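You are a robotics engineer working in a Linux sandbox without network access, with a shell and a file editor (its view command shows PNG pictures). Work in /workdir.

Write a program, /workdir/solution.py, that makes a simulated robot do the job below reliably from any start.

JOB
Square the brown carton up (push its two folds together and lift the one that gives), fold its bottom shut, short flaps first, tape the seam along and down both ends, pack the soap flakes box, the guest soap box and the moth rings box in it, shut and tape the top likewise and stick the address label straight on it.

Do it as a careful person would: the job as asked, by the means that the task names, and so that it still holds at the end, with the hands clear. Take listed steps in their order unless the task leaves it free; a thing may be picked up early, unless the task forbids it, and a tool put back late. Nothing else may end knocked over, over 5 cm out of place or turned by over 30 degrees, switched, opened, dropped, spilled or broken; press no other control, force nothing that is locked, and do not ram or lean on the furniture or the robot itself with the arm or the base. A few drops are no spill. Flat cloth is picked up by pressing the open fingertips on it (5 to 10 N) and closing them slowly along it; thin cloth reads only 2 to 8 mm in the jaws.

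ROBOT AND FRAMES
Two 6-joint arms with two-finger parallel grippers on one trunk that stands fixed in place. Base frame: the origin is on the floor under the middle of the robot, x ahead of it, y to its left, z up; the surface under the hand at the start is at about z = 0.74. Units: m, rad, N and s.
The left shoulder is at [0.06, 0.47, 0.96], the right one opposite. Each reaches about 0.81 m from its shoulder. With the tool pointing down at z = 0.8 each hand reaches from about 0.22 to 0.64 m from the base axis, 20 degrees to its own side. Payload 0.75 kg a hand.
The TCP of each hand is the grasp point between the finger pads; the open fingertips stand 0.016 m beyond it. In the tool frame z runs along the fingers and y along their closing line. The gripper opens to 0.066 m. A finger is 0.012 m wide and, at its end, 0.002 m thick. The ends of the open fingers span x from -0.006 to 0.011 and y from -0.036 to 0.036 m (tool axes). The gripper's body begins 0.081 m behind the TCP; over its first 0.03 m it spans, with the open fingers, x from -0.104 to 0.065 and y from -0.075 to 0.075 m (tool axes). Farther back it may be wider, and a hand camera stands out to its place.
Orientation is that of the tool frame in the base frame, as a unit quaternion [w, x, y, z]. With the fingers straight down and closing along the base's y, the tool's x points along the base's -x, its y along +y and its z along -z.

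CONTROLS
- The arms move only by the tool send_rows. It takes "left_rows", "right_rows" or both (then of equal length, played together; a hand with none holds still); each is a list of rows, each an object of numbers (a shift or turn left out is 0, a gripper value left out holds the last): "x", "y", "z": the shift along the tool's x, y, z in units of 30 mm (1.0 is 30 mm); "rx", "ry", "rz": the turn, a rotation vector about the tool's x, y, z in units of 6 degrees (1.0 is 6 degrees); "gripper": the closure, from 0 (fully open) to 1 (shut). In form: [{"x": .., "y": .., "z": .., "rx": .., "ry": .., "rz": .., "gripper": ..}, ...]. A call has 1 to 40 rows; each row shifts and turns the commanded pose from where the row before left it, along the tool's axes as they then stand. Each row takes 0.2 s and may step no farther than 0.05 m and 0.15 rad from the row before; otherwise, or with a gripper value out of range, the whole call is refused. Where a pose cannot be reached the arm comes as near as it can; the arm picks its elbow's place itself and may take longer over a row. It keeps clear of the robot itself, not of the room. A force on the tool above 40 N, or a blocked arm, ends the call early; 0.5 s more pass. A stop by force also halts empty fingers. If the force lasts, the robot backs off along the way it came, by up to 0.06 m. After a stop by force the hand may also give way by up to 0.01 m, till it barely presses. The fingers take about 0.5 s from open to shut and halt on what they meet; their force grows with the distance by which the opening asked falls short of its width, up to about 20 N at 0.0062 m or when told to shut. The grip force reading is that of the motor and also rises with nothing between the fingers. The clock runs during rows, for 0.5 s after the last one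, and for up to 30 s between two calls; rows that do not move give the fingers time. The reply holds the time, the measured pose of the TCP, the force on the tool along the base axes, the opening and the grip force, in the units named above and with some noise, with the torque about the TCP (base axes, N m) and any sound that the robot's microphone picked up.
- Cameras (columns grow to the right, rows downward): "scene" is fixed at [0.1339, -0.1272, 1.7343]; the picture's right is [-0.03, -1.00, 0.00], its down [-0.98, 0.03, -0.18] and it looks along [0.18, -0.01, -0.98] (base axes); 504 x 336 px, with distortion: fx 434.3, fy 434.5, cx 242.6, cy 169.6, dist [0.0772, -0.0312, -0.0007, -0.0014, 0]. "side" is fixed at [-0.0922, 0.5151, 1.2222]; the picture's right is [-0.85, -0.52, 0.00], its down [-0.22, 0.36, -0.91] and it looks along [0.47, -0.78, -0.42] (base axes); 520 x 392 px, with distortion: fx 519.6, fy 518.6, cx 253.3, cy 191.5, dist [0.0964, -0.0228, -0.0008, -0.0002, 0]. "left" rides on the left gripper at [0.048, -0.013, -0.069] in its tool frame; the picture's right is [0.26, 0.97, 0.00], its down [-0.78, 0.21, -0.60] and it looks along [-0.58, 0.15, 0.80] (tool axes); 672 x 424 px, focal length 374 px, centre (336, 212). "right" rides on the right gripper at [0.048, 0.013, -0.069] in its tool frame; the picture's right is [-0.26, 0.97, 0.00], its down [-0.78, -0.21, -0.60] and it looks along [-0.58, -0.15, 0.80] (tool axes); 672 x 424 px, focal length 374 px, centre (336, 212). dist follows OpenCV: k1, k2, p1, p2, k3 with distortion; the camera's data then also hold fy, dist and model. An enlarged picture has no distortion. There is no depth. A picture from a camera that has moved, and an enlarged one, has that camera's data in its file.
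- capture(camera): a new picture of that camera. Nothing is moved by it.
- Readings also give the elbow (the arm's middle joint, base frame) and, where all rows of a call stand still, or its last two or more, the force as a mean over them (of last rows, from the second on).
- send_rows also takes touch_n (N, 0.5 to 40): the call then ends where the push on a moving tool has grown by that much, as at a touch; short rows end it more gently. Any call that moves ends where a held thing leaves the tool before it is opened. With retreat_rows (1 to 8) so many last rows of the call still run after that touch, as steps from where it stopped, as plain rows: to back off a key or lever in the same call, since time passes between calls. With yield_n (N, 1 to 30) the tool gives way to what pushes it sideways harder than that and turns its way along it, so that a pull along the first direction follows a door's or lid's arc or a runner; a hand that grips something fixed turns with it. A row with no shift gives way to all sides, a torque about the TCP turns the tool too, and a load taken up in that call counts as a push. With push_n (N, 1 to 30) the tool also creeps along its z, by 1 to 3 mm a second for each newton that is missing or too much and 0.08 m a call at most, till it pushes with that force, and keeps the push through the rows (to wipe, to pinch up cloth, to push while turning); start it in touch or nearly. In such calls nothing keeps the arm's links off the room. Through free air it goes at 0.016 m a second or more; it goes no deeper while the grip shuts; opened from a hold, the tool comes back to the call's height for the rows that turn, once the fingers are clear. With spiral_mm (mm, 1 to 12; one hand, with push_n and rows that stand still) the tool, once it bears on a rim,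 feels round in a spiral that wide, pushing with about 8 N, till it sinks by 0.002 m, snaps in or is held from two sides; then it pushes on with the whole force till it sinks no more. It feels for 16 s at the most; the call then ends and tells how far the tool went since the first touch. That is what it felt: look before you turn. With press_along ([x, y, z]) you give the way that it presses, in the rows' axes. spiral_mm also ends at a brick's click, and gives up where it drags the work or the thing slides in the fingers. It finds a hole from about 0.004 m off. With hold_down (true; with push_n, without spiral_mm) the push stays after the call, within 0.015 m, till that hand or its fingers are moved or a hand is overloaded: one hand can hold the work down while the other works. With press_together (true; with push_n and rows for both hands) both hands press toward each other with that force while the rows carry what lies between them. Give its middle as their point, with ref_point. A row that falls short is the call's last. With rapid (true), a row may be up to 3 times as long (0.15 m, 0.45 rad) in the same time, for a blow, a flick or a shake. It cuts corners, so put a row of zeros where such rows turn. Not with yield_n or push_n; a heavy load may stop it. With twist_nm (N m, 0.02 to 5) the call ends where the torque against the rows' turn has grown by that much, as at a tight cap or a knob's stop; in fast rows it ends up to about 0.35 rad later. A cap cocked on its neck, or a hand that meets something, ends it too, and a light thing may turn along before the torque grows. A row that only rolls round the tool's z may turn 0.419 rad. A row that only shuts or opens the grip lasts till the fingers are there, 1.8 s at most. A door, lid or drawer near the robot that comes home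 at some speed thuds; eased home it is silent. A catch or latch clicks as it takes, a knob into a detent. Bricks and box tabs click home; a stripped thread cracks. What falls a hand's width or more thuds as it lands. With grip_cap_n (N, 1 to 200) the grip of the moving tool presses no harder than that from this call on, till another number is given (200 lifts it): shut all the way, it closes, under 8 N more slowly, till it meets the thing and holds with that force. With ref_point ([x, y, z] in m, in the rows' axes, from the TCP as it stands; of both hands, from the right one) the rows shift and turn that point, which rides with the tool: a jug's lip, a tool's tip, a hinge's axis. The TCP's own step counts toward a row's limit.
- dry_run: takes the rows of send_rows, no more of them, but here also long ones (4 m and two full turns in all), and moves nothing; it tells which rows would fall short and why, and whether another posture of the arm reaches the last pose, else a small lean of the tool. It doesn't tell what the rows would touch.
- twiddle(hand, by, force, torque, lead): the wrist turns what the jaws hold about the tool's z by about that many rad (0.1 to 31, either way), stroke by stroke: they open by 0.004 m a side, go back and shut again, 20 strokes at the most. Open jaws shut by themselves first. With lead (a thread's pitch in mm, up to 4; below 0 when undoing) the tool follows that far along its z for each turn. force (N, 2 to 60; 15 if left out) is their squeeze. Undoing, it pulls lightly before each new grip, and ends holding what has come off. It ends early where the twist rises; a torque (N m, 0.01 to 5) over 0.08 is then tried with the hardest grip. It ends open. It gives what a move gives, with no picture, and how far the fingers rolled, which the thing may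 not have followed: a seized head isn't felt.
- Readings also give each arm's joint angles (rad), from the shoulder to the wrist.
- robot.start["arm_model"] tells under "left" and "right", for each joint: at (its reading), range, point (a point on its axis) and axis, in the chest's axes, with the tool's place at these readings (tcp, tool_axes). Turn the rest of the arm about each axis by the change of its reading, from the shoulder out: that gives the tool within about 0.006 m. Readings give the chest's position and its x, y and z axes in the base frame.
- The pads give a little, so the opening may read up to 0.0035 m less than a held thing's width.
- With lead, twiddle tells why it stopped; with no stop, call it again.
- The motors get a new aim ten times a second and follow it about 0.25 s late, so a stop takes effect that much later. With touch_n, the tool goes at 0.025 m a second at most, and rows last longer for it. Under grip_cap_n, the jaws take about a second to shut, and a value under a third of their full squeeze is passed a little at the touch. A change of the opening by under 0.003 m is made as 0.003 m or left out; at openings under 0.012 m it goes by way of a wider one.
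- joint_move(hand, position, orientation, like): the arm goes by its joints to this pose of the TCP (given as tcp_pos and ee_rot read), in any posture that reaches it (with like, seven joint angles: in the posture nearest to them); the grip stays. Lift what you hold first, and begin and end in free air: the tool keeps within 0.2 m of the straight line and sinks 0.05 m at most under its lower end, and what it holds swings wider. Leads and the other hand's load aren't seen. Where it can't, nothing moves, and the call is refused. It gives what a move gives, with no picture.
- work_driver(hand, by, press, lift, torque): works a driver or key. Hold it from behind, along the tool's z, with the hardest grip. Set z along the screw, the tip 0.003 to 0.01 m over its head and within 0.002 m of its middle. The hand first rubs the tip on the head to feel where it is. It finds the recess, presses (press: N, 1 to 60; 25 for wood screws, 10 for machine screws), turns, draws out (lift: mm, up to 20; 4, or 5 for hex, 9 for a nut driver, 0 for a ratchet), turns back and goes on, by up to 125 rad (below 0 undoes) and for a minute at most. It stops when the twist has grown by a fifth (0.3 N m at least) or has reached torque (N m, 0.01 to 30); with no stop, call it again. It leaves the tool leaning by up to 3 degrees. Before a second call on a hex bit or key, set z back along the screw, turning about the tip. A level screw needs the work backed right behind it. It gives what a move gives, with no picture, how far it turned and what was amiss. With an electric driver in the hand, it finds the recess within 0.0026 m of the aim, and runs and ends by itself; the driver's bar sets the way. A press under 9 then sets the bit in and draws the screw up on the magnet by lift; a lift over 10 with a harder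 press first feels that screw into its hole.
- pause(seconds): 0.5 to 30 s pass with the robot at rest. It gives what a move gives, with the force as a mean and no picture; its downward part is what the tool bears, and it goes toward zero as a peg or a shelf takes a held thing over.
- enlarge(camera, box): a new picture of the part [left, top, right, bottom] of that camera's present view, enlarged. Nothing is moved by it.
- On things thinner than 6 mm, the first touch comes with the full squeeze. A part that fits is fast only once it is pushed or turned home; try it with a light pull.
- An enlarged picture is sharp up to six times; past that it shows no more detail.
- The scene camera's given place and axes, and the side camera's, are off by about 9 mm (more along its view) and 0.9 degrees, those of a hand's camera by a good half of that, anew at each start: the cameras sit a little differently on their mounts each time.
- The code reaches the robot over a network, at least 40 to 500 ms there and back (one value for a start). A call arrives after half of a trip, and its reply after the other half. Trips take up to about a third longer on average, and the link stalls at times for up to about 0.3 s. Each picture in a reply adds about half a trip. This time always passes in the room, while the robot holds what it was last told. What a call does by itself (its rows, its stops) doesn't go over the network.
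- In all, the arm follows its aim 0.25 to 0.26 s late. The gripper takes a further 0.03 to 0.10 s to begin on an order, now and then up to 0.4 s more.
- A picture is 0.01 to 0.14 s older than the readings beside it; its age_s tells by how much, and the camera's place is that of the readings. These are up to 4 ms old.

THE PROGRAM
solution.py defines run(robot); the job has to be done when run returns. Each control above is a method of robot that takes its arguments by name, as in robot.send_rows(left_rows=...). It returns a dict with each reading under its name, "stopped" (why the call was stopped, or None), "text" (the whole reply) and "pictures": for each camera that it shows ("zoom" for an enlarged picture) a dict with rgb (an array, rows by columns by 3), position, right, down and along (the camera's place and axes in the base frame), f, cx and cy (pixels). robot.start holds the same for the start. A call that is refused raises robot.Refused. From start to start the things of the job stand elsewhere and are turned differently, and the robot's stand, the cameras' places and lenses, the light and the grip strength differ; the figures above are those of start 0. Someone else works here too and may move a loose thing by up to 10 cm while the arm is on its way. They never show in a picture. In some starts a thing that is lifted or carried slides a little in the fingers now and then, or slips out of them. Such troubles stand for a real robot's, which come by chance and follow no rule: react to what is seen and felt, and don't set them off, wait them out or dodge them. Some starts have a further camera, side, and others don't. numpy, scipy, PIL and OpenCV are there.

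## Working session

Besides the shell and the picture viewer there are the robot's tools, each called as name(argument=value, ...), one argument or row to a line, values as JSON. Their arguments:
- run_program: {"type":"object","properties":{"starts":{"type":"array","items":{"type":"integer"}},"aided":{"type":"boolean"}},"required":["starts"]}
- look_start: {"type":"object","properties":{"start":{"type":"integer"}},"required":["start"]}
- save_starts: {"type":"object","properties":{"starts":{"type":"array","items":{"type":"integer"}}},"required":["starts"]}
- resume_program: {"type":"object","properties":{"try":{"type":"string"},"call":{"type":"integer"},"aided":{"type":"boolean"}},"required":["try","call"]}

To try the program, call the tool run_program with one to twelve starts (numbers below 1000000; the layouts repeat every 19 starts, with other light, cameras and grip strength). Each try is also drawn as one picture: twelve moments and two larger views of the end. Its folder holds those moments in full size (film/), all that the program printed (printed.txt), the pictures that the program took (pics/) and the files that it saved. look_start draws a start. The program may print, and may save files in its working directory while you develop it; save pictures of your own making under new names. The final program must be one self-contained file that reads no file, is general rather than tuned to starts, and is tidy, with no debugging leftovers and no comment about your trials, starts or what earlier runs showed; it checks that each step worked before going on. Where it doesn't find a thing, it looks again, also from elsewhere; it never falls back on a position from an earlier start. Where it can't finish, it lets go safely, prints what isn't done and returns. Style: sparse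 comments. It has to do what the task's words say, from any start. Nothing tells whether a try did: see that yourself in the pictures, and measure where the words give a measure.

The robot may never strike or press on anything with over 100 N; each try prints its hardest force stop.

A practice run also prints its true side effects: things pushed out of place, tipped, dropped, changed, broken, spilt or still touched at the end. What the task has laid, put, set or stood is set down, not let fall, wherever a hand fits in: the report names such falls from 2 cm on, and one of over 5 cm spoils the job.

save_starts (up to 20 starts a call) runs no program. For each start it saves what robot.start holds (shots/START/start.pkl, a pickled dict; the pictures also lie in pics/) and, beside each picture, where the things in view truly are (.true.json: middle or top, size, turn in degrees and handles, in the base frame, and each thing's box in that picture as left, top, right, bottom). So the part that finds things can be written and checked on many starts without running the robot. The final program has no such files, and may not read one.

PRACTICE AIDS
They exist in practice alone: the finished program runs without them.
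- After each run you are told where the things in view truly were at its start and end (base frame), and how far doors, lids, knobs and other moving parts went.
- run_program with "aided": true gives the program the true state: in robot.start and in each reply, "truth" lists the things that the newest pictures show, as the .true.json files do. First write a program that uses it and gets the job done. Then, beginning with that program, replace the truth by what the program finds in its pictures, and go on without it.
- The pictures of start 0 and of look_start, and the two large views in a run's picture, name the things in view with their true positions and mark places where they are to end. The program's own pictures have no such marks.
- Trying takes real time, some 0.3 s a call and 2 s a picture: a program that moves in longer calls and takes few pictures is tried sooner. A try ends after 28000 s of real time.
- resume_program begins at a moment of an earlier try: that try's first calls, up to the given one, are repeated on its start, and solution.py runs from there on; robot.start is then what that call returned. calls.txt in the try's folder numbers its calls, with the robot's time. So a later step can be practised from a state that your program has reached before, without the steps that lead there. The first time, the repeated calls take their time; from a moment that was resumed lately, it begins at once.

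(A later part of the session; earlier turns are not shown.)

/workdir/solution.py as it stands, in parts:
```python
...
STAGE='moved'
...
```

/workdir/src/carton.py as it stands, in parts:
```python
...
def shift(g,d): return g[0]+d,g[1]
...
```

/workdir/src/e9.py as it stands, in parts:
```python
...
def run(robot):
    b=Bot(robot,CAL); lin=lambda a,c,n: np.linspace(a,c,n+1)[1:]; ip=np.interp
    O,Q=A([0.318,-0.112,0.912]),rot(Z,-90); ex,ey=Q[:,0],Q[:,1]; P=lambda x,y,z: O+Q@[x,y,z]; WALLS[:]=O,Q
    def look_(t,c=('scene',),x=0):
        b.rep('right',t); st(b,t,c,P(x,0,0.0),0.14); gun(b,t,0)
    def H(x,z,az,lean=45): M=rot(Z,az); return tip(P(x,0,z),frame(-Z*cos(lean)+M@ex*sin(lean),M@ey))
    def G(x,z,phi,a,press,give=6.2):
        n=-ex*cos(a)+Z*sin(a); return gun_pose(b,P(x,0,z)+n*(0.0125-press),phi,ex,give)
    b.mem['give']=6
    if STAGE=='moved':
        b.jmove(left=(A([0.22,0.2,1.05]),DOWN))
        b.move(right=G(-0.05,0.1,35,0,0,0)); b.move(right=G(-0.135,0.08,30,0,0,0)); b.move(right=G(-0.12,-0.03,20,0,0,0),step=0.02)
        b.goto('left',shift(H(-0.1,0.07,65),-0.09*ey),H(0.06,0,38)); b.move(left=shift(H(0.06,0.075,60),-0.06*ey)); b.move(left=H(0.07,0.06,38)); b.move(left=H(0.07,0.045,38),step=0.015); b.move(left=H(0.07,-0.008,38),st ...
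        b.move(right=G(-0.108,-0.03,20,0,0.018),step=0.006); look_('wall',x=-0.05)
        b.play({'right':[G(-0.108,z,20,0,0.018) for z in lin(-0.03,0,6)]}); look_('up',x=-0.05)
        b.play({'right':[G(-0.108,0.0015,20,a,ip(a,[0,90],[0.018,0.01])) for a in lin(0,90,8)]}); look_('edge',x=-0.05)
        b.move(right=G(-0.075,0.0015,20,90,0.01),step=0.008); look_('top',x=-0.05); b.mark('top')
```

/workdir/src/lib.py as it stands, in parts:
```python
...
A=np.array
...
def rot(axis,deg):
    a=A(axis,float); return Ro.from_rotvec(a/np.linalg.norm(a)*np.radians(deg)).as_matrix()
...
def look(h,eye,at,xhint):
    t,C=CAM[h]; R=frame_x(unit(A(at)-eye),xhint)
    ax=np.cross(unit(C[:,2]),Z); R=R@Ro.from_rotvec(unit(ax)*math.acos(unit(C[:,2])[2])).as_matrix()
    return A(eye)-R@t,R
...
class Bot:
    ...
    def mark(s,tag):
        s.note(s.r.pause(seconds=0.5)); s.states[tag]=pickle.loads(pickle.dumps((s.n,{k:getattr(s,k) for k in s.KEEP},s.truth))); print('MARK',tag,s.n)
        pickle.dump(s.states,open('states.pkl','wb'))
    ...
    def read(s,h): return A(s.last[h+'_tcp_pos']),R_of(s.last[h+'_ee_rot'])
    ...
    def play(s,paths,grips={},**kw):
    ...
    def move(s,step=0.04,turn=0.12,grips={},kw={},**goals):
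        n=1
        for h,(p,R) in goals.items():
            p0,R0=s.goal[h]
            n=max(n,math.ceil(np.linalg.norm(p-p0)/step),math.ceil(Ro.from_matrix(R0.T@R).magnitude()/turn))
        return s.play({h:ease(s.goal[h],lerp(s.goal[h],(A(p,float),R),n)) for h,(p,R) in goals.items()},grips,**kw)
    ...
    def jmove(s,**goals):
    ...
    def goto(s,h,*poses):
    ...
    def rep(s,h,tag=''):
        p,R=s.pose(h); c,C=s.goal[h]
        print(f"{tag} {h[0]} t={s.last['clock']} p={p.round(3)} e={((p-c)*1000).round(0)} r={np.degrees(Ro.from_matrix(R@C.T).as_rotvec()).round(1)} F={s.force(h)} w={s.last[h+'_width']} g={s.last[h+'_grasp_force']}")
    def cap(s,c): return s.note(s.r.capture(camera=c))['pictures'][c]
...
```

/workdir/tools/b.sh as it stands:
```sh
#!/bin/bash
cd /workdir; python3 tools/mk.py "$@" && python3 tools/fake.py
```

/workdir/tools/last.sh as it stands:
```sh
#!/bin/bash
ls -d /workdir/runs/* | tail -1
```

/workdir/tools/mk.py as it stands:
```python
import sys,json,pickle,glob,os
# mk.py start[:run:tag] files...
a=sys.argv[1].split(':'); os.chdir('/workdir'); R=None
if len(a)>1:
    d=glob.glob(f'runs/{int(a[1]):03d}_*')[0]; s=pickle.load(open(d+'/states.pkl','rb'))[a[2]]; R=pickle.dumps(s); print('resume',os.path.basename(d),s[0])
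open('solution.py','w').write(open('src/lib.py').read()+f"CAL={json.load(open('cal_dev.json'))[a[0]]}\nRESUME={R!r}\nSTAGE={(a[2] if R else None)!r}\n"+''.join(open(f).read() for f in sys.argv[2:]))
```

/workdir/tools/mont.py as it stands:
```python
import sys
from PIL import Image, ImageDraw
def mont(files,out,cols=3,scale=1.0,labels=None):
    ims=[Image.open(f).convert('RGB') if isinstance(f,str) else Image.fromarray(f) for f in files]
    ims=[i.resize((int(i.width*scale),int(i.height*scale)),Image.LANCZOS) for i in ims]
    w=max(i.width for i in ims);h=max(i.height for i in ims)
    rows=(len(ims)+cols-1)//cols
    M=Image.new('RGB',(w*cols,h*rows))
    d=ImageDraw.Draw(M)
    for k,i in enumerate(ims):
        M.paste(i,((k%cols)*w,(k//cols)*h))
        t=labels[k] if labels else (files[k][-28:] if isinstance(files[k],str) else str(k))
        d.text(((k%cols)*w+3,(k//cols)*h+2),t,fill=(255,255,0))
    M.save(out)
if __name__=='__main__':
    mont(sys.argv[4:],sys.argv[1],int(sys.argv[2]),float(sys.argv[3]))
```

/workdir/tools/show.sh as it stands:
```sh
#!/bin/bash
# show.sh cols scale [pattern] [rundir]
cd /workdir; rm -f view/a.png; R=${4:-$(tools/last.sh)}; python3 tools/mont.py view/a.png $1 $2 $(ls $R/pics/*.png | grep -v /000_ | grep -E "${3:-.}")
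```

resume_program(
  try="060_start6",
  call=210,
  aided=true,
)

```text
start 6: the program ran to its end; ended at 350 s after 30 calls; force stops 0; side effects: parcel front bottom is still touched; parcel gun is still touched; picture: runs/061_start6/film.png
truly, at the start (base frame, m): brown carton middle [0.375, -0.055, 0.742], turned -94.0 degrees; soap flakes box middle [0.381, 0.119, 0.77], turned -148.0 degrees; brown carton inside top [0.333, -0.052, 0.818], turned -94.0 degrees; guest soap box middle [0.365, 0.24, 0.76], turned 172.0 degrees; moth rings box middle [0.243, 0.165, 0.771], turned -102.0 degrees; address label middle [0.513, 0.165, 0.815], turned -86.0 degrees; brown carton left wall middle [0.377, -0.025, 0.748], turned to 2.0 degrees (shut 90.0, open 0.0); brown carton left bottom flap middle [0.295, -0.02, 0.748], turned to 0.0 degrees (shut 90.0, open 0.0); brown carton front bottom flap middle [0.289, -0.05, 0.742], turned to 0.0 degrees (shut 90.0, open 0.0); brown carton back wall middle [0.366, -0.205, 0.751], turned to 178.0 degrees (shut 90.0, open 0.0); brown carton left top flap middle [0.46, -0.031, 0.748], turned to 0.0 degrees (shut 90.0, open 0.0); brown carton back bottom flap middle [0.279, -0.199, 0.751], turned to 0.0 degrees (shut 90.0, open 0.0); brown carton front top flap middle [0.462, -0.061, 0.742], turned to 0.0 degrees (shut 90.0, open 0.0); brown carton right wall middle [0.364, -0.235, 0.744], turned to 2.0 degrees (shut 90.0, open 0.0); brown carton back top flap middle [0.452, -0.211, 0.751], turned to 0.0 degrees (shut 90.0, open 0.0); brown carton right bottom flap middle [0.281, -0.229, 0.744], turned to -0.0 degrees (shut 90.0, open 0.0)
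truly, at the end (base frame, m): brown carton middle [0.254, -0.137, 0.877], turned -88.0 degrees; soap flakes box middle [0.301, 0.411, 0.77], turned -89.0 degrees; brown carton inside top [0.331, -0.14, 0.919], turned -88.0 degrees; guest soap box middle [0.404, 0.472, 0.76], turned 90.0 degrees; moth rings box middle [0.302, 0.521, 0.771], turned -90.0 degrees; address label middle [0.513, 0.165, 0.815], turned -86.0 degrees; brown carton front bottom flap middle [0.292, -0.142, 0.925], turned to 90.0 degrees (shut 90.0, open 0.0); brown carton right bottom flap middle [0.335, -0.211, 0.911], turned to 89.7 degrees (shut 90.0, open 0.0); brown carton back bottom flap middle [0.382, -0.149, 0.953], turned to 41.5 degrees (shut 90.0, open 0.0); brown carton right wall middle [0.335, -0.243, 0.862], turned to 87.4 degrees (shut 90.0, open 0.0); brown carton left bottom flap middle [0.326, -0.075, 0.93], turned to 89.7 degrees (shut 90.0, open 0.0); brown carton back wall middle [0.408, -0.137, 0.877], turned to 92.6 degrees (shut 90.0, open 0.0); red tape gun middle [0.314, -0.026, 1.069], turned 93.0 degrees; brown carton left wall middle [0.326, -0.031, 0.891], turned to 87.4 degrees (shut 90.0, open 0.0); brown carton front top flap middle [0.255, -0.125, 0.791], turned to 2.0 degrees (shut 90.0, open 0.0); brown carton right top flap middle [0.335, -0.232, 0.78], turned to -0.0 degrees (shut 90.0, open 0.0)
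truly, parts that move: brown carton left wall turns from 90 (shut) to 0 (open) degrees: 2 at the start, 2 to 87.4 on the way, 87.4 at the end; brown carton left bottom flap turns from 90 (shut) to 0 (open) degrees: 0 at the start, 0 to 89.7 on the way, 89.7 at the end; brown carton front bottom flap turns from 90 (shut) to 0 (open) degrees: 0 at the start, 0 to 90 on the way, 90 at the end; brown carton back wall turns from 90 (shut) to 0 (open) degrees: 178 at the start, 92.6 to 178 on the way, 92.6 at the end; brown carton left top flap turns from 90 (shut) to 0 (open) degrees: 0 at the start, 0 to 0 on the way, 0 at the end; brown carton back bottom flap turns from 90 (shut) to 0 (open) degrees: 0 at the start, 0 to 77.6 on the way, 41.5 at the end; brown carton front top flap turns from 90 (shut) to 0 (open) degrees: 0 at the start, 0 to 2 on the way, 2 at the end; brown carton right wall turns from 90 (shut) to 0 (open) degrees: 2 at the start, 2 to 87.4 on the way, 87.4 at the end
 l t=328.0 p=[ 0.317 -0.176  0.935] e=[ 5. -1. 18.] r=[-1.5 -0.5  0.4] F=[ 2.4 -2.9  9.3] w=0.0655 g=0.0
near r t=328.0 p=[ 0.316 -0.027  1.119] e=[ 0. -0. -7.] r=[-1.2  0.1  0.1] F=[ 0.  1. -2.] w=0.0216 g=31.4
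near | C [0.253, -0.117, 0.864] -87.0 90 | in [0.33, -0.112, 0.906] -87.0 | BB=41.6 FB=88.2 FT=1.5 LB=89.6 RB=89.5 RT=-0.0 RW=87.4
near in tool: h [-1. -2.  5.] swing -2.2 inplane -0.2
wall r t=332.7 p=[ 0.313 -0.052  1.119] e=[-2.  4. -7.] r=[-0.3  1.   0.1] F=[ 0.8  6.7 -5.2] w=0.0226 g=31.1
wall | C [0.254, -0.127, 0.87] -87.0 90 | in [0.331, -0.126, 0.912] -87.0 | BB=41.5 FB=90.0 FT=1.5 LB=89.7 RB=89.7 RT=-0.0 RW=87.4
wall in tool: h [-2. -1.  6.] swing -2.1 inplane 5.6
up r t=336.9 p=[ 0.316 -0.055  1.152] e=[ 0.  1. -4.] r=[-0.4  0.4  0. ] F=[ -7.9 -10.8 -14.3] w=0.0226 g=31.9
up | C [0.255, -0.127, 0.87] -87.0 90 | in [0.331, -0.126, 0.912] -87.0 | BB=41.5 FB=90.0 FT=1.5 LB=89.7 RB=89.7 RT=-0.0 RW=87.4
up in tool: h [-2. -2.  7.] swing -2.0 inplane 5.5
edge r t=341.6 p=[ 0.314 -0.049  1.157] e=[-1.  2. -3.] r=[-0.5  0.4  0.1] F=[ -7.5 -11.2 -14.9] w=0.0223 g=32.0
edge | C [0.255, -0.126, 0.87] -88.0 90 | in [0.331, -0.126, 0.912] -88.0 | BB=41.5 FB=90.0 FT=1.5 LB=89.7 RB=89.7 RT=-0.0 RW=87.4
edge in tool: h [-1. -1.  7.] swing -2.0 inplane 4.1
top r t=346.1 p=[ 0.313 -0.076  1.157] e=[-2.  8. -3.] r=[1.1 0.9 0.2] F=[ 8.  18.6  5.6] w=0.0228 g=32.2
top | C [0.254, -0.137, 0.877] -88.0 90 | in [0.331, -0.139, 0.919] -88.0 | BB=41.5 FB=90.0 FT=2.0 LB=89.7 RB=89.7 RT=-0.0 RW=87.4
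top in tool: h [-2. -2.  8.] swing -2.2 inplane 6.5
MARK top 240
```

```bash
cd /workdir; tools/show.sh 3 0.9 "zoom"
```

```text
(no output)
```

View /workdir/view/a.png

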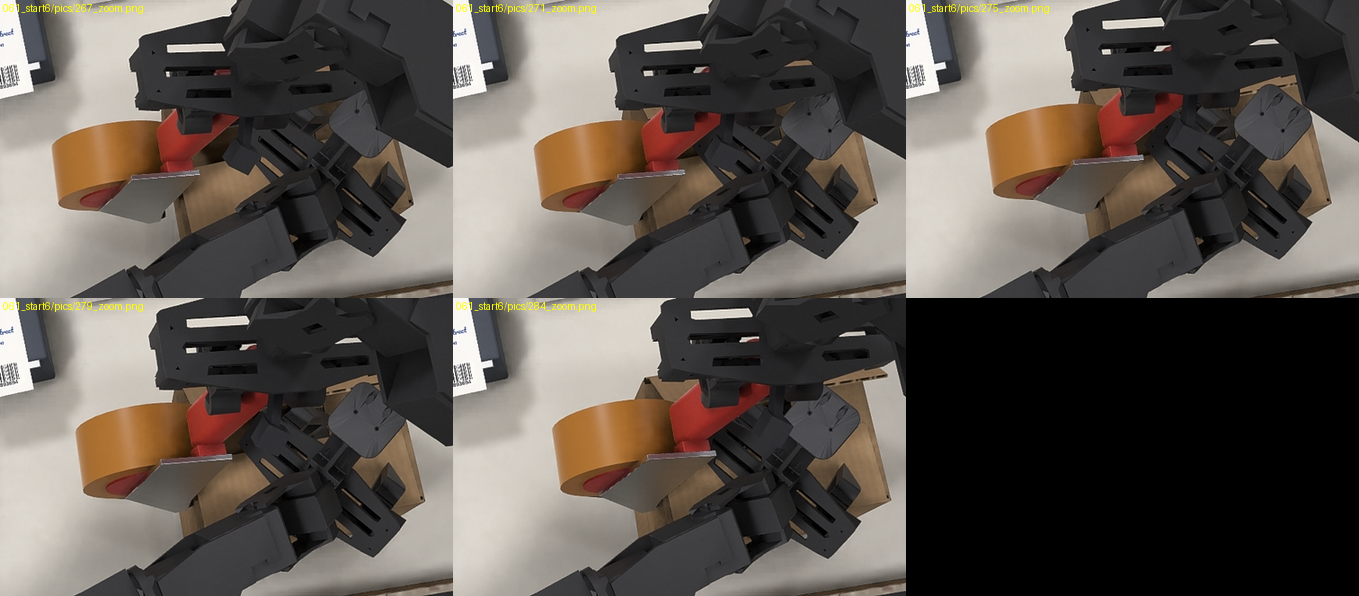

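```bash
cd /workdir
python3 - <<'E'
s=open('/workdir/src/e9.py').read()
s=s[:s.index("    if STAGE=='moved':")]+"""    def finish(x0,p0):
        b.play({'right':[G(x,0.0015,ip(x,[x0,0.03,0.108],[p0,45,62]),90,0.012) for x in lin(x0,0.108,14)]}); look_('end',('side','scene'),0.05)
        b.play({'right':[G(0.108,0.0015,ip(a,[90,180],[62,75]),a,0.012,ip(a,[90,180],[6.2,3])) for a in lin(90,180,8)]}); look_('edge',('side',),0.1)
        b.play({'right':[G(0.108,z,75,180,0.012,3) for z in lin(0,-0.03,5)]}); look_('down',('side',),0.1)
        for phi in(55,40,30,20):
            b.move(right=G(0.108,-0.03,phi,180,0.004,0),turn=0.08); look_(f'cut{phi}',('side',),0.1)
        b.move(right=G(0.16,0.0,20,180,0,0),step=0.01); b.move(right=G(0.2,0.12,20,180,0,0),step=0.02); look_('away',('side','scene'),0.05)
    if STAGE=='moved':
        b.move(right=G(0.12,0.1,45,90,0,0))
        b.goto('left',H(-0.1,0.12,0,42),H(-0.08,0,0,42)); b.move(left=H(-0.08,0.055,0,42)); b.move(left=H(-0.08,-0.008,0,42),step=0.008); b.rep('left')
        b.move(right=G(-0.03,0.015,45,90,0,0),step=0.025); b.move(right=G(-0.03,0.0015,45,90,0.012),step=0.006); look_('land')
        finish(-0.03,45)
        b.move(left=H(-0.1,0.1,0,42),step=0.015); look_('free',('side','scene')); b.mark('tacked')
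"""
open('/workdir/src/e9.py','w').write(s)
E
tools/b.sh 6:60:moved src/carton.py src/gun.py src/e9.py | grep -v walls | cut -c1-100
```

```text
resume 060_start6 210
fake ok
hands 15 @369: b.move(right=G(-0.03,0.015,45,90,0,0),step=0.025); b.move(right=G(-0.03,0.0015,45,90,
right limit 25 @365: b.move(right=G(0.16,0.0,20,180,0,0),step=0.01); b.move(right=G(0.2,0.12,20,180,
right limit 25 @371: b.move(left=H(-0.1,0.1,0,42),step=0.015); look_('free',('side','scene')); b.mar
```

```bash
cd /workdir; sed -i 's/G(0.2,0.12,20,180,0,0)/G(0.17,0.06,30,180,0,0)/; s/G(-0.03,0.015,45/G(-0.02,0.015,45/; s/G(-0.03,0.0015,45/G(-0.02,0.0015,45/; s/finish(-0.03,45)/finish(-0.02,45)/' src/e9.py; tools/b.sh 6:60:moved src/carton.py src/gun.py src/e9.py | grep -v walls | cut -c1-100
```

```text
resume 060_start6 210
fake ok
hands 24 @369: b.move(right=G(-0.02,0.015,45,90,0,0),step=0.025); b.move(right=G(-0.02,0.0015,45,90,
```

resume_program(
  try="060_start6",
  call=210,
  aided=true,
)

```text
start 6: the program ran to its end; ended at 369 s after 52 calls; force stops 0; side effects: parcel gun is still touched; picture: runs/062_start6/film.png
truly, at the start (base frame, m): brown carton middle [0.375, -0.055, 0.742], turned -94.0 degrees; soap flakes box middle [0.381, 0.119, 0.77], turned -148.0 degrees; brown carton inside top [0.333, -0.052, 0.818], turned -94.0 degrees; guest soap box middle [0.365, 0.24, 0.76], turned 172.0 degrees; moth rings box middle [0.243, 0.165, 0.771], turned -102.0 degrees; address label middle [0.513, 0.165, 0.815], turned -86.0 degrees; brown carton left wall middle [0.377, -0.025, 0.748], turned to 2.0 degrees (shut 90.0, open 0.0); brown carton left bottom flap middle [0.295, -0.02, 0.748], turned to 0.0 degrees (shut 90.0, open 0.0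); brown carton front bottom flap middle [0.289, -0.05, 0.742], turned to 0.0 degrees (shut 90.0, open 0.0); brown carton back wall middle [0.366, -0.205, 0.751], turned to 178.0 degrees (shut 90.0, open 0.0); brown carton left top flap middle [0.46, -0.031, 0.748], turned to 0.0 degrees (shut 90.0, open 0.0); brown carton back bottom flap middle [0.279, -0.199, 0.751], turned to 0.0 degrees (shut 90.0, open 0.0); brown carton front top flap middle [0.462, -0.061, 0.742], turned to 0.0 degrees (shut 90.0, open 0.0); brown carton right wall middle [0.364, -0.235, 0.744], turned to 2.0 degrees (shut 90.0, open 0.0); brown carton back top flap middle [0.452, -0.211, 0.751], turned to 0.0 degrees (shut 90.0, open 0.0); brown carton right bottom flap middle [0.281, -0.229, 0.744], turned to -0.0 degrees (shut 90.0, open 0.0)
truly, at the end (base frame, m): brown carton middle [0.242, -0.106, 0.864], turned -89.0 degrees; soap flakes box middle [0.301, 0.411, 0.77], turned -89.0 degrees; brown carton inside top [0.319, -0.105, 0.906], turned -89.0 degrees; guest soap box middle [0.404, 0.472, 0.76], turned 90.0 degrees; moth rings box middle [0.302, 0.521, 0.771], turned -90.0 degrees; address label middle [0.513, 0.165, 0.815], turned -86.0 degrees; brown carton left bottom flap middle [0.316, -0.039, 0.908], turned to 90.0 degrees (shut 90.0, open 0.0); red tape gun middle [0.318, -0.327, 1.122], turned 92.0 degrees; brown carton front bottom flap middle [0.28, -0.105, 0.912], turned to 90.3 degrees (shut 90.0, open 0.0); brown carton left wall middle [0.317, -0.001, 0.864], turned to 87.4 degrees (shut 90.0, open 0.0); brown carton back bottom flap middle [0.358, -0.111, 0.912], turned to 90.3 degrees (shut 90.0, open 0.0); brown carton back wall middle [0.396, -0.11, 0.864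], turned to 92.6 degrees (shut 90.0, open 0.0); brown carton right bottom flap middle [0.322, -0.177, 0.908], turned to 90.0 degrees (shut 90.0, open 0.0); brown carton left top flap middle [0.317, -0.002, 0.782], turned to 0.7 degrees (shut 90.0, open 0.0); brown carton right wall middle [0.321, -0.215, 0.864], turned to 87.4 degrees (shut 90.0, open 0.0); brown carton front top flap middle [0.243, -0.106, 0.778], turned to 1.4 degrees (shut 90.0, open 0.0)
truly, parts that move: brown carton left wall turns from 90 (shut) to 0 (open) degrees: 2 at the start, 2 to 87.4 on the way, 87.4 at the end; brown carton left bottom flap turns from 90 (shut) to 0 (open) degrees: 0 at the start, 0 to 90 on the way, 90 at the end; brown carton front bottom flap turns from 90 (shut) to 0 (open) degrees: 0 at the start, 0 to 90.4 on the way, 90.3 at the end; brown carton back wall turns from 90 (shut) to 0 (open) degrees: 178 at the start, 92.6 to 178 on the way, 92.6 at the end; brown carton left top flap turns from 90 (shut) to 0 (open) degrees: 0 at the start, 0 to 0.7 on the way, 0.7 at the end; brown carton back bottom flap turns from 90 (shut) to 0 (open) degrees: 0 at the start, 0 to 90.3 on the way, 90.3 at the end; brown carton front top flap turns from 90 (shut) to 0 (open) degrees: 0 at the start, 0 to 1.4 on the way, 1.4 at the end; brown carton right wall turns from 90 (shut) to 0 (open) degrees: 2 at the start, 2 to 87.4 on the way, 87.4 at the end
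0.3 BT=0.3 BW=92.6 FB=90.3 FT=1.4 LB=90.0 LT=0.7 LW=87.4 RB=90.0
end in tool: h [-2. -1.  4.] swing -2.1 inplane 5.8
edge r t=331.7 p=[ 0.315 -0.444  1.017] e=[-0. -1. -0.] r=[-0.7  0.2 -0. ] F=[ 1.2 -1.9  1.4] w=0.0221 g=32.1
edge | C [0.241, -0.109, 0.864] -90.0 90 | in None None | BB=90.3 BT=0.3 FB=90.3 FT=1.4 LB=90.0 LT=0.7 RB=90.0 RW=87.4
edge in tool: h [-1. -1.  4.] swing -1.1 inplane 4.3
down r t=335.8 p=[ 0.316 -0.442  0.994] e=[1. 0. 8.] r=[ 1.7 -0.4 -0.8] F=[ 1.5 -3.5 13.7] w=0.024 g=32.3
down | C [0.241, -0.109, 0.864] -90.0 90 | in None None | BB=90.3 BT=0.3 FB=90.3 FT=1.4 LB=90.0 LT=0.7 RB=90.0 RW=87.4
down in tool: h [-2. -1.  4.] swing -1.4 inplane 8.0
cut55 r t=340.1 p=[ 0.315 -0.401  1.063] e=[-0.  3.  7.] r=[ 1.6 -0.6 -0.6] F=[-2.6 -1.2  2.5] w=0.023 g=31.7
cut55 | C [0.241, -0.109, 0.864] -90.0 90 | in None None | BB=90.3 BT=0.3 FB=90.3 FT=1.4 LB=90.0 LT=0.7 RB=90.0 RW=87.4
cut55 in tool: h [-2. -1.  4.] swing -1.8 inplane 7.0
TEXT ['heard: rip']
cut40 r t=344.4 p=[ 0.314 -0.35   1.108] e=[-1.  5. 13.] r=[ 2.2 -1.4 -0.6] F=[-0.8 -3.   6.7] w=0.023 g=32.3
cut40 | C [0.241, -0.109, 0.864] -90.0 90 | in None None | BB=90.3 BT=0.3 FB=90.3 FT=1.4 LB=90.0 LT=0.7 RB=90.0 RW=87.4
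cut40 in tool: h [-2. -1.  4.] swing -1.8 inplane 6.4
cut30 r t=348.5 p=[ 0.313 -0.309  1.131] e=[-2.  8. 17.] r=[ 3.3 -1.6 -0.6] F=[-5.3 -4.  11.9] w=0.0228 g=32.2
cut30 | C [0.241, -0.109, 0.864] -90.0 90 | in None None | BB=90.3 BT=0.3 FB=90.3 FT=1.4 LB=90.0 LT=0.7 RB=90.0 RW=87.4
cut30 in tool: h [-2. -2.  4.] swing -2.1 inplane 6.4
cut20 r t=352.6 p=[ 0.31  -0.272  1.149] e=[-5.  5. 23.] r=[ 3.8 -2.3 -0.7] F=[-4.4 -4.6 15.9] w=0.0228 g=32.4
cut20 | C [0.241, -0.109, 0.864] -90.0 90 | in None None | BB=90.3 BT=0.2 FB=90.4 FT=1.4 LB=90.0 LT=0.7 RB=90.0 RW=87.4
cut20 in tool: h [-2. -2.  5.] swing -2.2 inplane 6.7
TEXT ['heard: rip']
TEXT ['heard: snap']
away r t=359.3 p=[ 0.316 -0.386  1.201] e=[ 0. -3. -3.] r=[-0.8  1.  -0.3] F=[ -5.8   0.3 -11.3] w=0.0218 g=31.7
away | C [0.241, -0.109, 0.864] -90.0 90 | in [0.318, -0.109, 0.906] -90.0 | BB=90.3 BT=0.5 BW=92.6 FB=90.3 FT=1.2 LB=90.0 LT=0.7 LW=87.4 RB=90.0
away in tool: h [-2. -2.  5.] swing -1.9 inplane -2.0
free r t=364.7 p=[ 0.316 -0.386  1.202] e=[ 1. -3. -2.] r=[-0.8  0.7 -0.2] F=[-4.2  1.2 -8.5] w=0.0218 g=32.8
free | C [0.242, -0.106, 0.864] -89.0 90 | in [0.319, -0.105, 0.906] -89.0 | BB=90.3 FB=90.3 FT=1.4 LB=90.0 LT=0.7 RB=90.0 RW=87.4
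free in tool: h [-3. -1.  5.] swing -2.0 inplane -2.1
MARK tacked 262
```

```bash
cd /workdir; head -10 runs/062_start6/printed.txt | cut -c1-150; tools/show.sh 5 0.8 "zoom"
```

```text
 l t=316.0 p=[ 0.318 -0.027  0.934] e=[ 0. -3. 16.] r=[-1.6 -0.9 -0.1] F=[ 0.7  1.3 12.3] w=0.065 g=0.1
TEXT ['heard: rip']
land r t=320.5 p=[ 0.315 -0.233  1.122] e=[0. 2. 6.] r=[ 1.4 -0.2 -0.2] F=[ 1.8 -1.3 10.1] w=0.0221 g=32.6
land | C [0.241, -0.109, 0.864] -90.0 90 | in None None | BB=90.3 BT=0.3 FB=90.3 FT=1.4 LB=90.0 LT=0.7 RB=90.0 RW=87.4
land in tool: h [-1. -2.  4.] swing -2.2 inplane 4.1
TEXT ['heard: rip, rip']
end r t=326.5 p=[ 0.315 -0.413  1.068] e=[-0.  1.  2.] r=[ 0.6 -0.3  0. ] F=[ 1.4 -0.4  4.3] w=0.0226 g=31.9
end | C [0.241, -0.109, 0.864] -90.0 90 | in [0.318, -0.109, 0.906] -90.0 | BB=90.3 BT=0.3 BW=92.6 FB=90.3 FT=1.4 LB=90.0 LT=0.7 LW=87.4 RB=90.0
end in tool: h [-2. -1.  4.] swing -2.1 inplane 5.8
edge r t=331.7 p=[ 0.315 -0.444  1.017] e=[-0. -1. -0.] r=[-0.7  0.2 -0. ] F=[ 1.2 -1.9  1.4] w=0.0221 g=32.1
```

View /workdir/view/a.png

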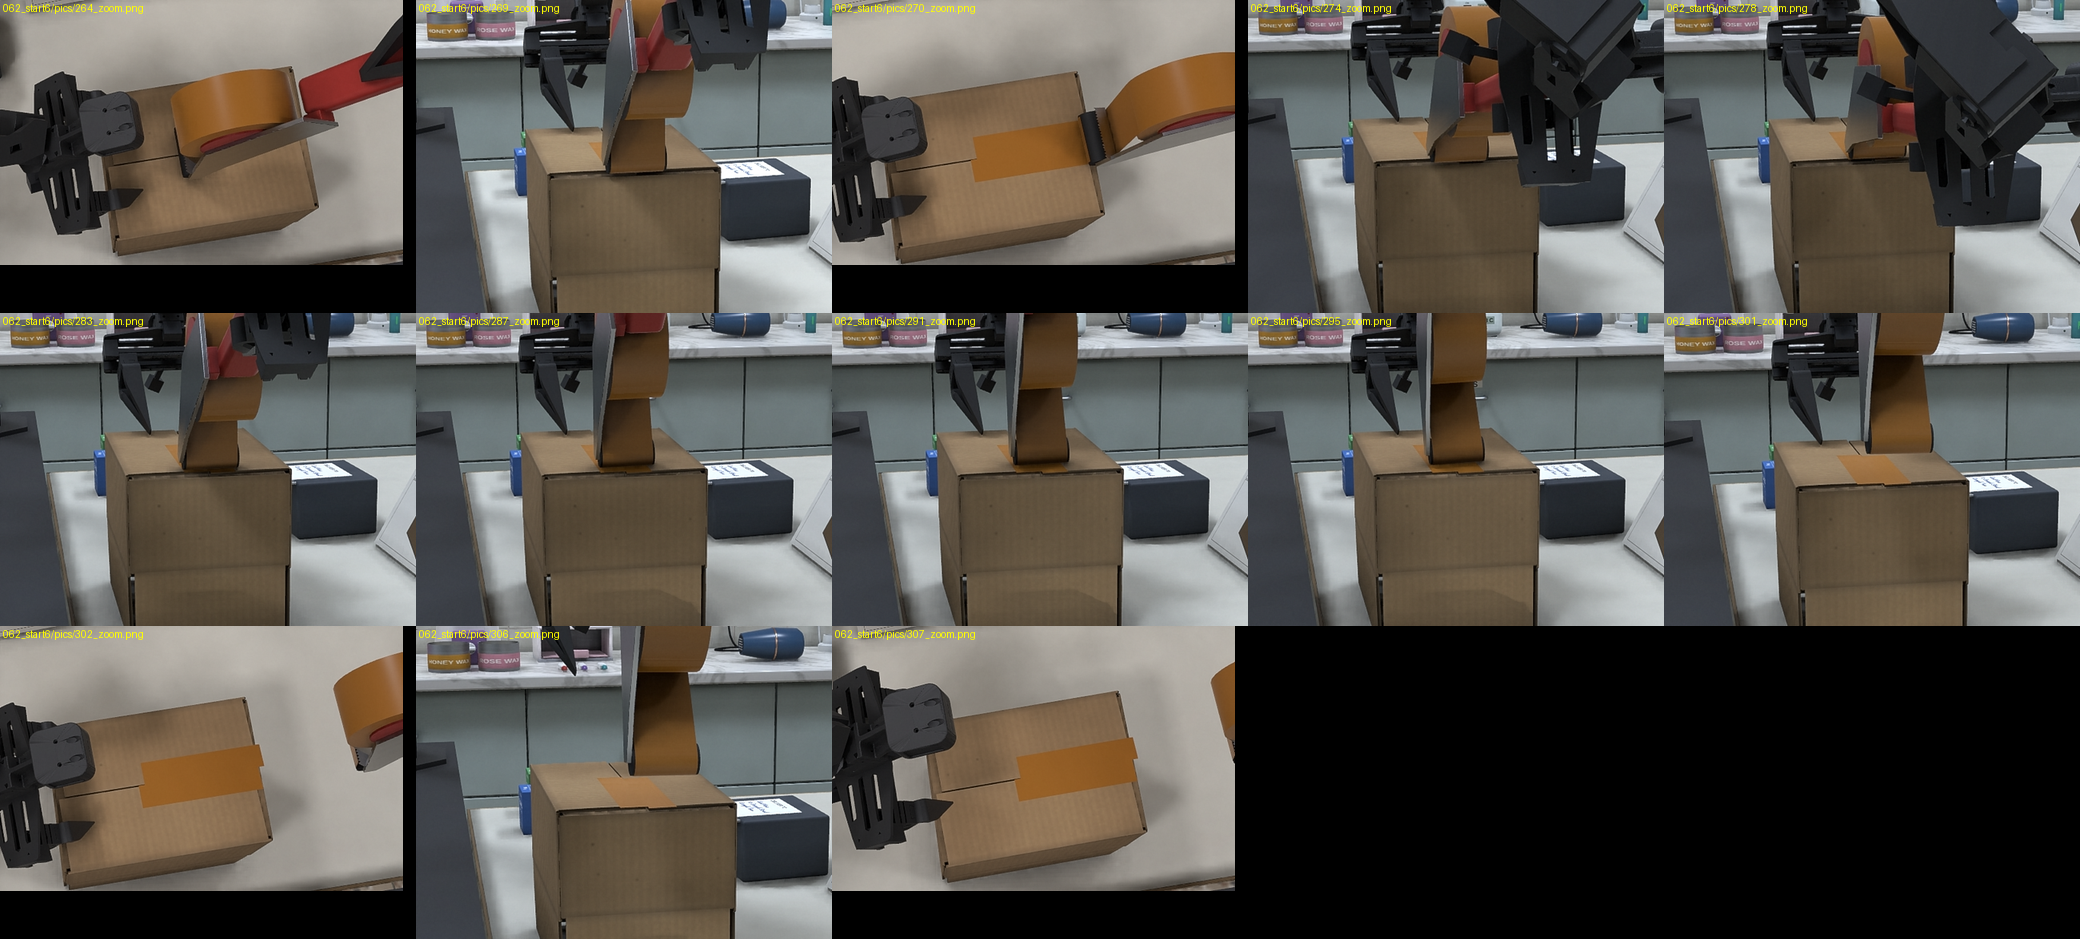

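```bash
cd /workdir
python3 - <<'E'
s=open('/workdir/src/e9.py').read()
s+="""    if STAGE=='tacked':
        O=A([0.3195,-0.108,0.912]); Q=rot(Z,-89); ex,ey=Q[:,0],Q[:,1]; WALLS[:]=O,Q
        N=lambda z,d=0: shift(H(-0.02,z,85,47),(-0.054-d)*ey)
        b.move(left=shift(H(-0.12,0.06,60),-0.15*ey)); b.move(left=N(0.05,0.05)); b.move(left=N(0.02)); b.move(left=N(-0.012),step=0.006); b.rep('left')
        b.move(right=G(0.0,0.04,30,90,0,0)); b.move(right=G(-0.135,0.03,28,0,0,0)); b.move(right=G(-0.118,-0.035,20,0,0,0),step=0.02)
        b.move(right=G(-0.108,-0.035,20,0,0.018),step=0.006); look_('wall',x=-0.05)
        b.play({'right':[G(-0.108,z,20,0,0.018) for z in lin(-0.035,0,6)]}); look_('up',x=-0.05)
        b.play({'right':[G(-0.108,0.0015,20,a,ip(a,[0,90],[0.018,0.01])) for a in lin(0,90,8)]}); look_('edge',x=-0.05)
        b.play({'right':[G(x,0.0015,ip(x,[-0.108,0,0.108],[20,35,60]),90,0.012) for x in lin(-0.108,0.104,22)]}); look_('end',('side','scene'),0.05); b.mark('end')
        b.move(right=G(0.118,0.008,65,135,0,3),step=0.01); b.move(right=G(0.118,-0.015,80,180,0,3),step=0.01); look_('out',('side',),0.1)
        b.move(right=G(0.108,-0.012,80,180,0.008,3),step=0.004); look_('land',('side',),0.1)
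        b.move(right=G(0.108,-0.04,80,180,0.008,3),step=0.006); look_('down',('side',),0.1)
        b.move(right=G(0.16,-0.02,60,180,0,0),step=0.015); b.move(right=G(0.2,0.05,35,180,0,0),step=0.015); look_('away',('side','scene'),0.05)
        b.move(left=N(0.06,0.03),step=0.015); b.jmove(left=look('left',P(-0.28,-0.03,0.06),P(-0.108,0,-0.02),-Z)); b.cap('left'); b.mark('taped')
"""
open('/workdir/src/e9.py','w').write(s)
E
tools/b.sh 6:62:tacked src/carton.py src/gun.py src/e9.py | grep -v "left walls" | cut -c1-200
```

```text
resume 062_start6 262
fake ok
hands 24 @380: b.play({'right':[G(x,0.0015,ip(x,[-0.108,0,0.108],[20,35,60]),90,0.012) for x in lin(-0.108,0.104,22
```

resume_program(
  try="062_start6",
  call=262,
  aided=true,
)

```text
start 6: the program ran to its end; ended at 438 s after 50 calls; force stops 0; side effects: parcel gun is still touched; picture: runs/063_start6/film.png
truly, at the start (base frame, m): brown carton middle [0.375, -0.055, 0.742], turned -94.0 degrees; soap flakes box middle [0.381, 0.119, 0.77], turned -148.0 degrees; brown carton inside top [0.333, -0.052, 0.818], turned -94.0 degrees; guest soap box middle [0.365, 0.24, 0.76], turned 172.0 degrees; moth rings box middle [0.243, 0.165, 0.771], turned -102.0 degrees; address label middle [0.513, 0.165, 0.815], turned -86.0 degrees; brown carton left wall middle [0.377, -0.025, 0.748], turned to 2.0 degrees (shut 90.0, open 0.0); brown carton left bottom flap middle [0.295, -0.02, 0.748], turned to 0.0 degrees (shut 90.0, open 0.0); brown carton front bottom flap middle [0.289, -0.05, 0.742], turned to 0.0 degrees (shut 90.0, open 0.0); brown carton back wall middle [0.366, -0.205, 0.751], turned to 178.0 degrees (shut 90.0, open 0.0); brown carton left top flap middle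 [0.46, -0.031, 0.748], turned to 0.0 degrees (shut 90.0, open 0.0); brown carton back bottom flap middle [0.279, -0.199, 0.751], turned to 0.0 degrees (shut 90.0, open 0.0); brown carton front top flap middle [0.462, -0.061, 0.742], turned to 0.0 degrees (shut 90.0, open 0.0); brown carton right wall middle [0.364, -0.235, 0.744], turned to 2.0 degrees (shut 90.0, open 0.0); brown carton back top flap middle [0.452, -0.211, 0.751], turned to 0.0 degrees (shut 90.0, open 0.0); brown carton right bottom flap middle [0.281, -0.229, 0.744], turned to -0.0 degrees (shut 90.0, open 0.0)
truly, at the end (base frame, m): brown carton middle [0.229, -0.093, 0.864], turned -99.0 degrees; soap flakes box middle [0.301, 0.411, 0.77], turned -89.0 degrees; brown carton inside top [0.305, -0.105, 0.906], turned -99.0 degrees; guest soap box middle [0.404, 0.472, 0.76], turned 90.0 degrees; moth rings box middle [0.302, 0.521, 0.771], turned -90.0 degrees; address label middle [0.513, 0.165, 0.815], turned -86.0 degrees; brown carton left wall middle [0.321, -0.002, 0.864], turned to 87.4 degrees (shut 90.0, open 0.0); red tape gun middle [0.326, -0.363, 1.106], turned 87.0 degrees; brown carton left bottom flap middle [0.314, -0.04, 0.908], turned to 90.0 degrees (shut 90.0, open 0.0); brown carton left top flap middle [0.321, -0.003, 0.782], turned to 0.7 degrees (shut 90.0, open 0.0); brown carton front bottom flap middle [0.267, -0.099, 0.912], turned to 90.3 degrees (shut 90.0, open 0.0); brown carton back bottom flap middle [0.342, -0.117, 0.912], turned to 90.3 degrees (shut 90.0, open 0.0); brown carton back wall middle [0.38, -0.123, 0.864], turned to 92.6 degrees (shut 90.0, open 0.0); brown carton front top flap middle [0.23, -0.093, 0.778], turned to 1.0 degrees (shut 90.0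, open 0.0); brown carton right bottom flap middle [0.295, -0.176, 0.908], turned to 90.0 degrees (shut 90.0, open 0.0); brown carton back top flap middle [0.38, -0.123, 0.778], turned to 0.3 degrees (shut 90.0, open 0.0)
truly, parts that move: brown carton left wall turns from 90 (shut) to 0 (open) degrees: 2 at the start, 2 to 87.4 on the way, 87.4 at the end; brown carton left bottom flap turns from 90 (shut) to 0 (open) degrees: 0 at the start, 0 to 90 on the way, 90 at the end; brown carton front bottom flap turns from 90 (shut) to 0 (open) degrees: 0 at the start, 0 to 90.4 on the way, 90.3 at the end; brown carton back wall turns from 90 (shut) to 0 (open) degrees: 178 at the start, 92.6 to 178 on the way, 92.6 at the end; brown carton left top flap turns from 90 (shut) to 0 (open) degrees: 0 at the start, 0 to 0.7 on the way, 0.7 at the end; brown carton back bottom flap turns from 90 (shut) to 0 (open) degrees: 0 at the start, 0 to 90.3 on the way, 90.3 at the end; brown carton front top flap turns from 90 (shut) to 0 (open) degrees: 0 at the start, 0 to 1.4 on the way, 1 at the end; brown carton right wall turns from 90 (shut) to 0 (open) degrees: 2 at the start, 2 to 87.4 on the way, 87.4 at the end
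 -0.091  0.931] e=[ 5. -3. 18.] r=[-0.6 -1.9 -1.4] F=[  0.5 -11.1  16.1] w=0.066 g=0.1
wall r t=384.4 p=[ 0.312 -0.047  1.115] e=[-3.  6. -6.] r=[ 0.1  1.1 -0.1] F=[ 3.3 11.9 -4.2] w=0.0228 g=32.1
wall | C [0.243, -0.116, 0.864] -90.0 90 | in [0.319, -0.115, 0.906] -90.0 | BB=90.3 FB=90.3 FT=1.0 LB=90.0 LT=0.7 RB=90.0 RW=87.4
wall in tool: h [-1. -2.  7.] swing 0.3 inplane 6.6
up r t=389.1 p=[ 0.316 -0.051  1.154] e=[-0.  1. -2.] r=[-0.3  0.3  0.1] F=[ -7.6  -9.7 -14. ] w=0.0228 g=31.9
up | C [0.243, -0.119, 0.864] -90.0 90 | in [0.32, -0.118, 0.906] -90.0 | BB=90.3 FB=90.3 FT=1.0 LB=90.0 LT=0.7 RB=90.0 RW=87.4
up in tool: h [-1. -1.  7.] swing 0.4 inplane 6.2
edge r t=393.8 p=[ 0.315 -0.046  1.159] e=[-1.  1. -1.] r=[-0.7  0.3  0.1] F=[ -7.1 -10.7 -14.2] w=0.0223 g=31.9
edge | C [0.243, -0.119, 0.864] -90.0 90 | in [0.32, -0.118, 0.906] -90.0 | BB=90.3 FB=90.3 FT=1.0 LB=90.0 LT=0.7 RB=90.0 RW=87.4
edge in tool: h [-1. -2.  8.] swing 0.3 inplane 4.8
TEXT ['heard: rip, rip, rip']
end r t=401.3 p=[ 0.322 -0.398  1.077] e=[-0.  1.  2.] r=[ 0.3  0.2 -0. ] F=[1.2 1.  2.9] w=0.0228 g=31.6
end | C [0.237, -0.148, 0.864] -95.0 90 | in [0.314, -0.154, 0.906] -95.0 | BB=90.3 FB=90.3 FT=1.0 LB=90.0 LT=0.7 RB=90.0 RW=87.4
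end in tool: h [-1. -2.  7.] swing 0.6 inplane 7.0
MARK end 289
TEXT ['heard: snap']
out r t=410.2 p=[ 0.324 -0.469  0.986] e=[ 1. -0.  4.] r=[ 0.2 -0.3 -0.2] F=[ 2.1 -0.4  4.5] w=0.0226 g=32.1
out | C [0.237, -0.148, 0.864] -95.0 90 | in [0.314, -0.154, 0.906] -95.0 | BB=90.3 FB=90.3 FT=1.0 LB=90.0 LT=0.7 RB=90.0 RW=87.4
out in tool: h [-1. -1.  8.] swing 0.2 inplane 6.8
land r t=414.7 p=[ 0.324 -0.451  0.988] e=[ 1. -1.  3.] r=[-0.3 -0.3 -0.4] F=[ 5.2 -5.  -1.5] w=0.0228 g=32.2
land | C [0.237, -0.148, 0.864] -95.0 90 | in [0.314, -0.154, 0.906] -95.0 | BB=90.3 FB=90.3 FT=1.0 LB=90.0 LT=0.7 RB=90.0 RW=87.4
land in tool: h [-1. -1.  8.] swing 0.1 inplane 6.9
down r t=419.2 p=[ 0.324 -0.448  0.965] e=[2. 2. 9.] r=[ 1.7 -1.  -0.7] F=[ 2.5 -2.3 11.5] w=0.0262 g=31.9
down | C [0.237, -0.148, 0.864] -95.0 90 | in [0.314, -0.154, 0.906] -95.0 | BB=90.3 FB=90.3 FT=1.0 LB=90.0 LT=0.7 RB=90.0 RW=87.4
down in tool: h [-1.  1.  8.] swing 0.6 inplane 9.8
away r t=427.0 p=[ 0.32  -0.431  1.185] e=[-2. -3. -1.] r=[-0.6  0.5 -0.1] F=[ -4.8   1.4 -11.4] w=0.0218 g=32.2
away | C [0.237, -0.148, 0.864] -95.0 90 | in [0.314, -0.154, 0.906] -95.0 | BB=90.3 FB=90.3 FT=1.0 LB=90.0 LT=0.7 RB=90.0 RW=87.4
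away in tool: h [-3. -1. 10.] swing 0.4 inplane -2.9
MARK taped 312
```

```bash
cd /workdir; tools/show.sh 4 0.85 "zoom|_left"
```

```text
(no output)
```

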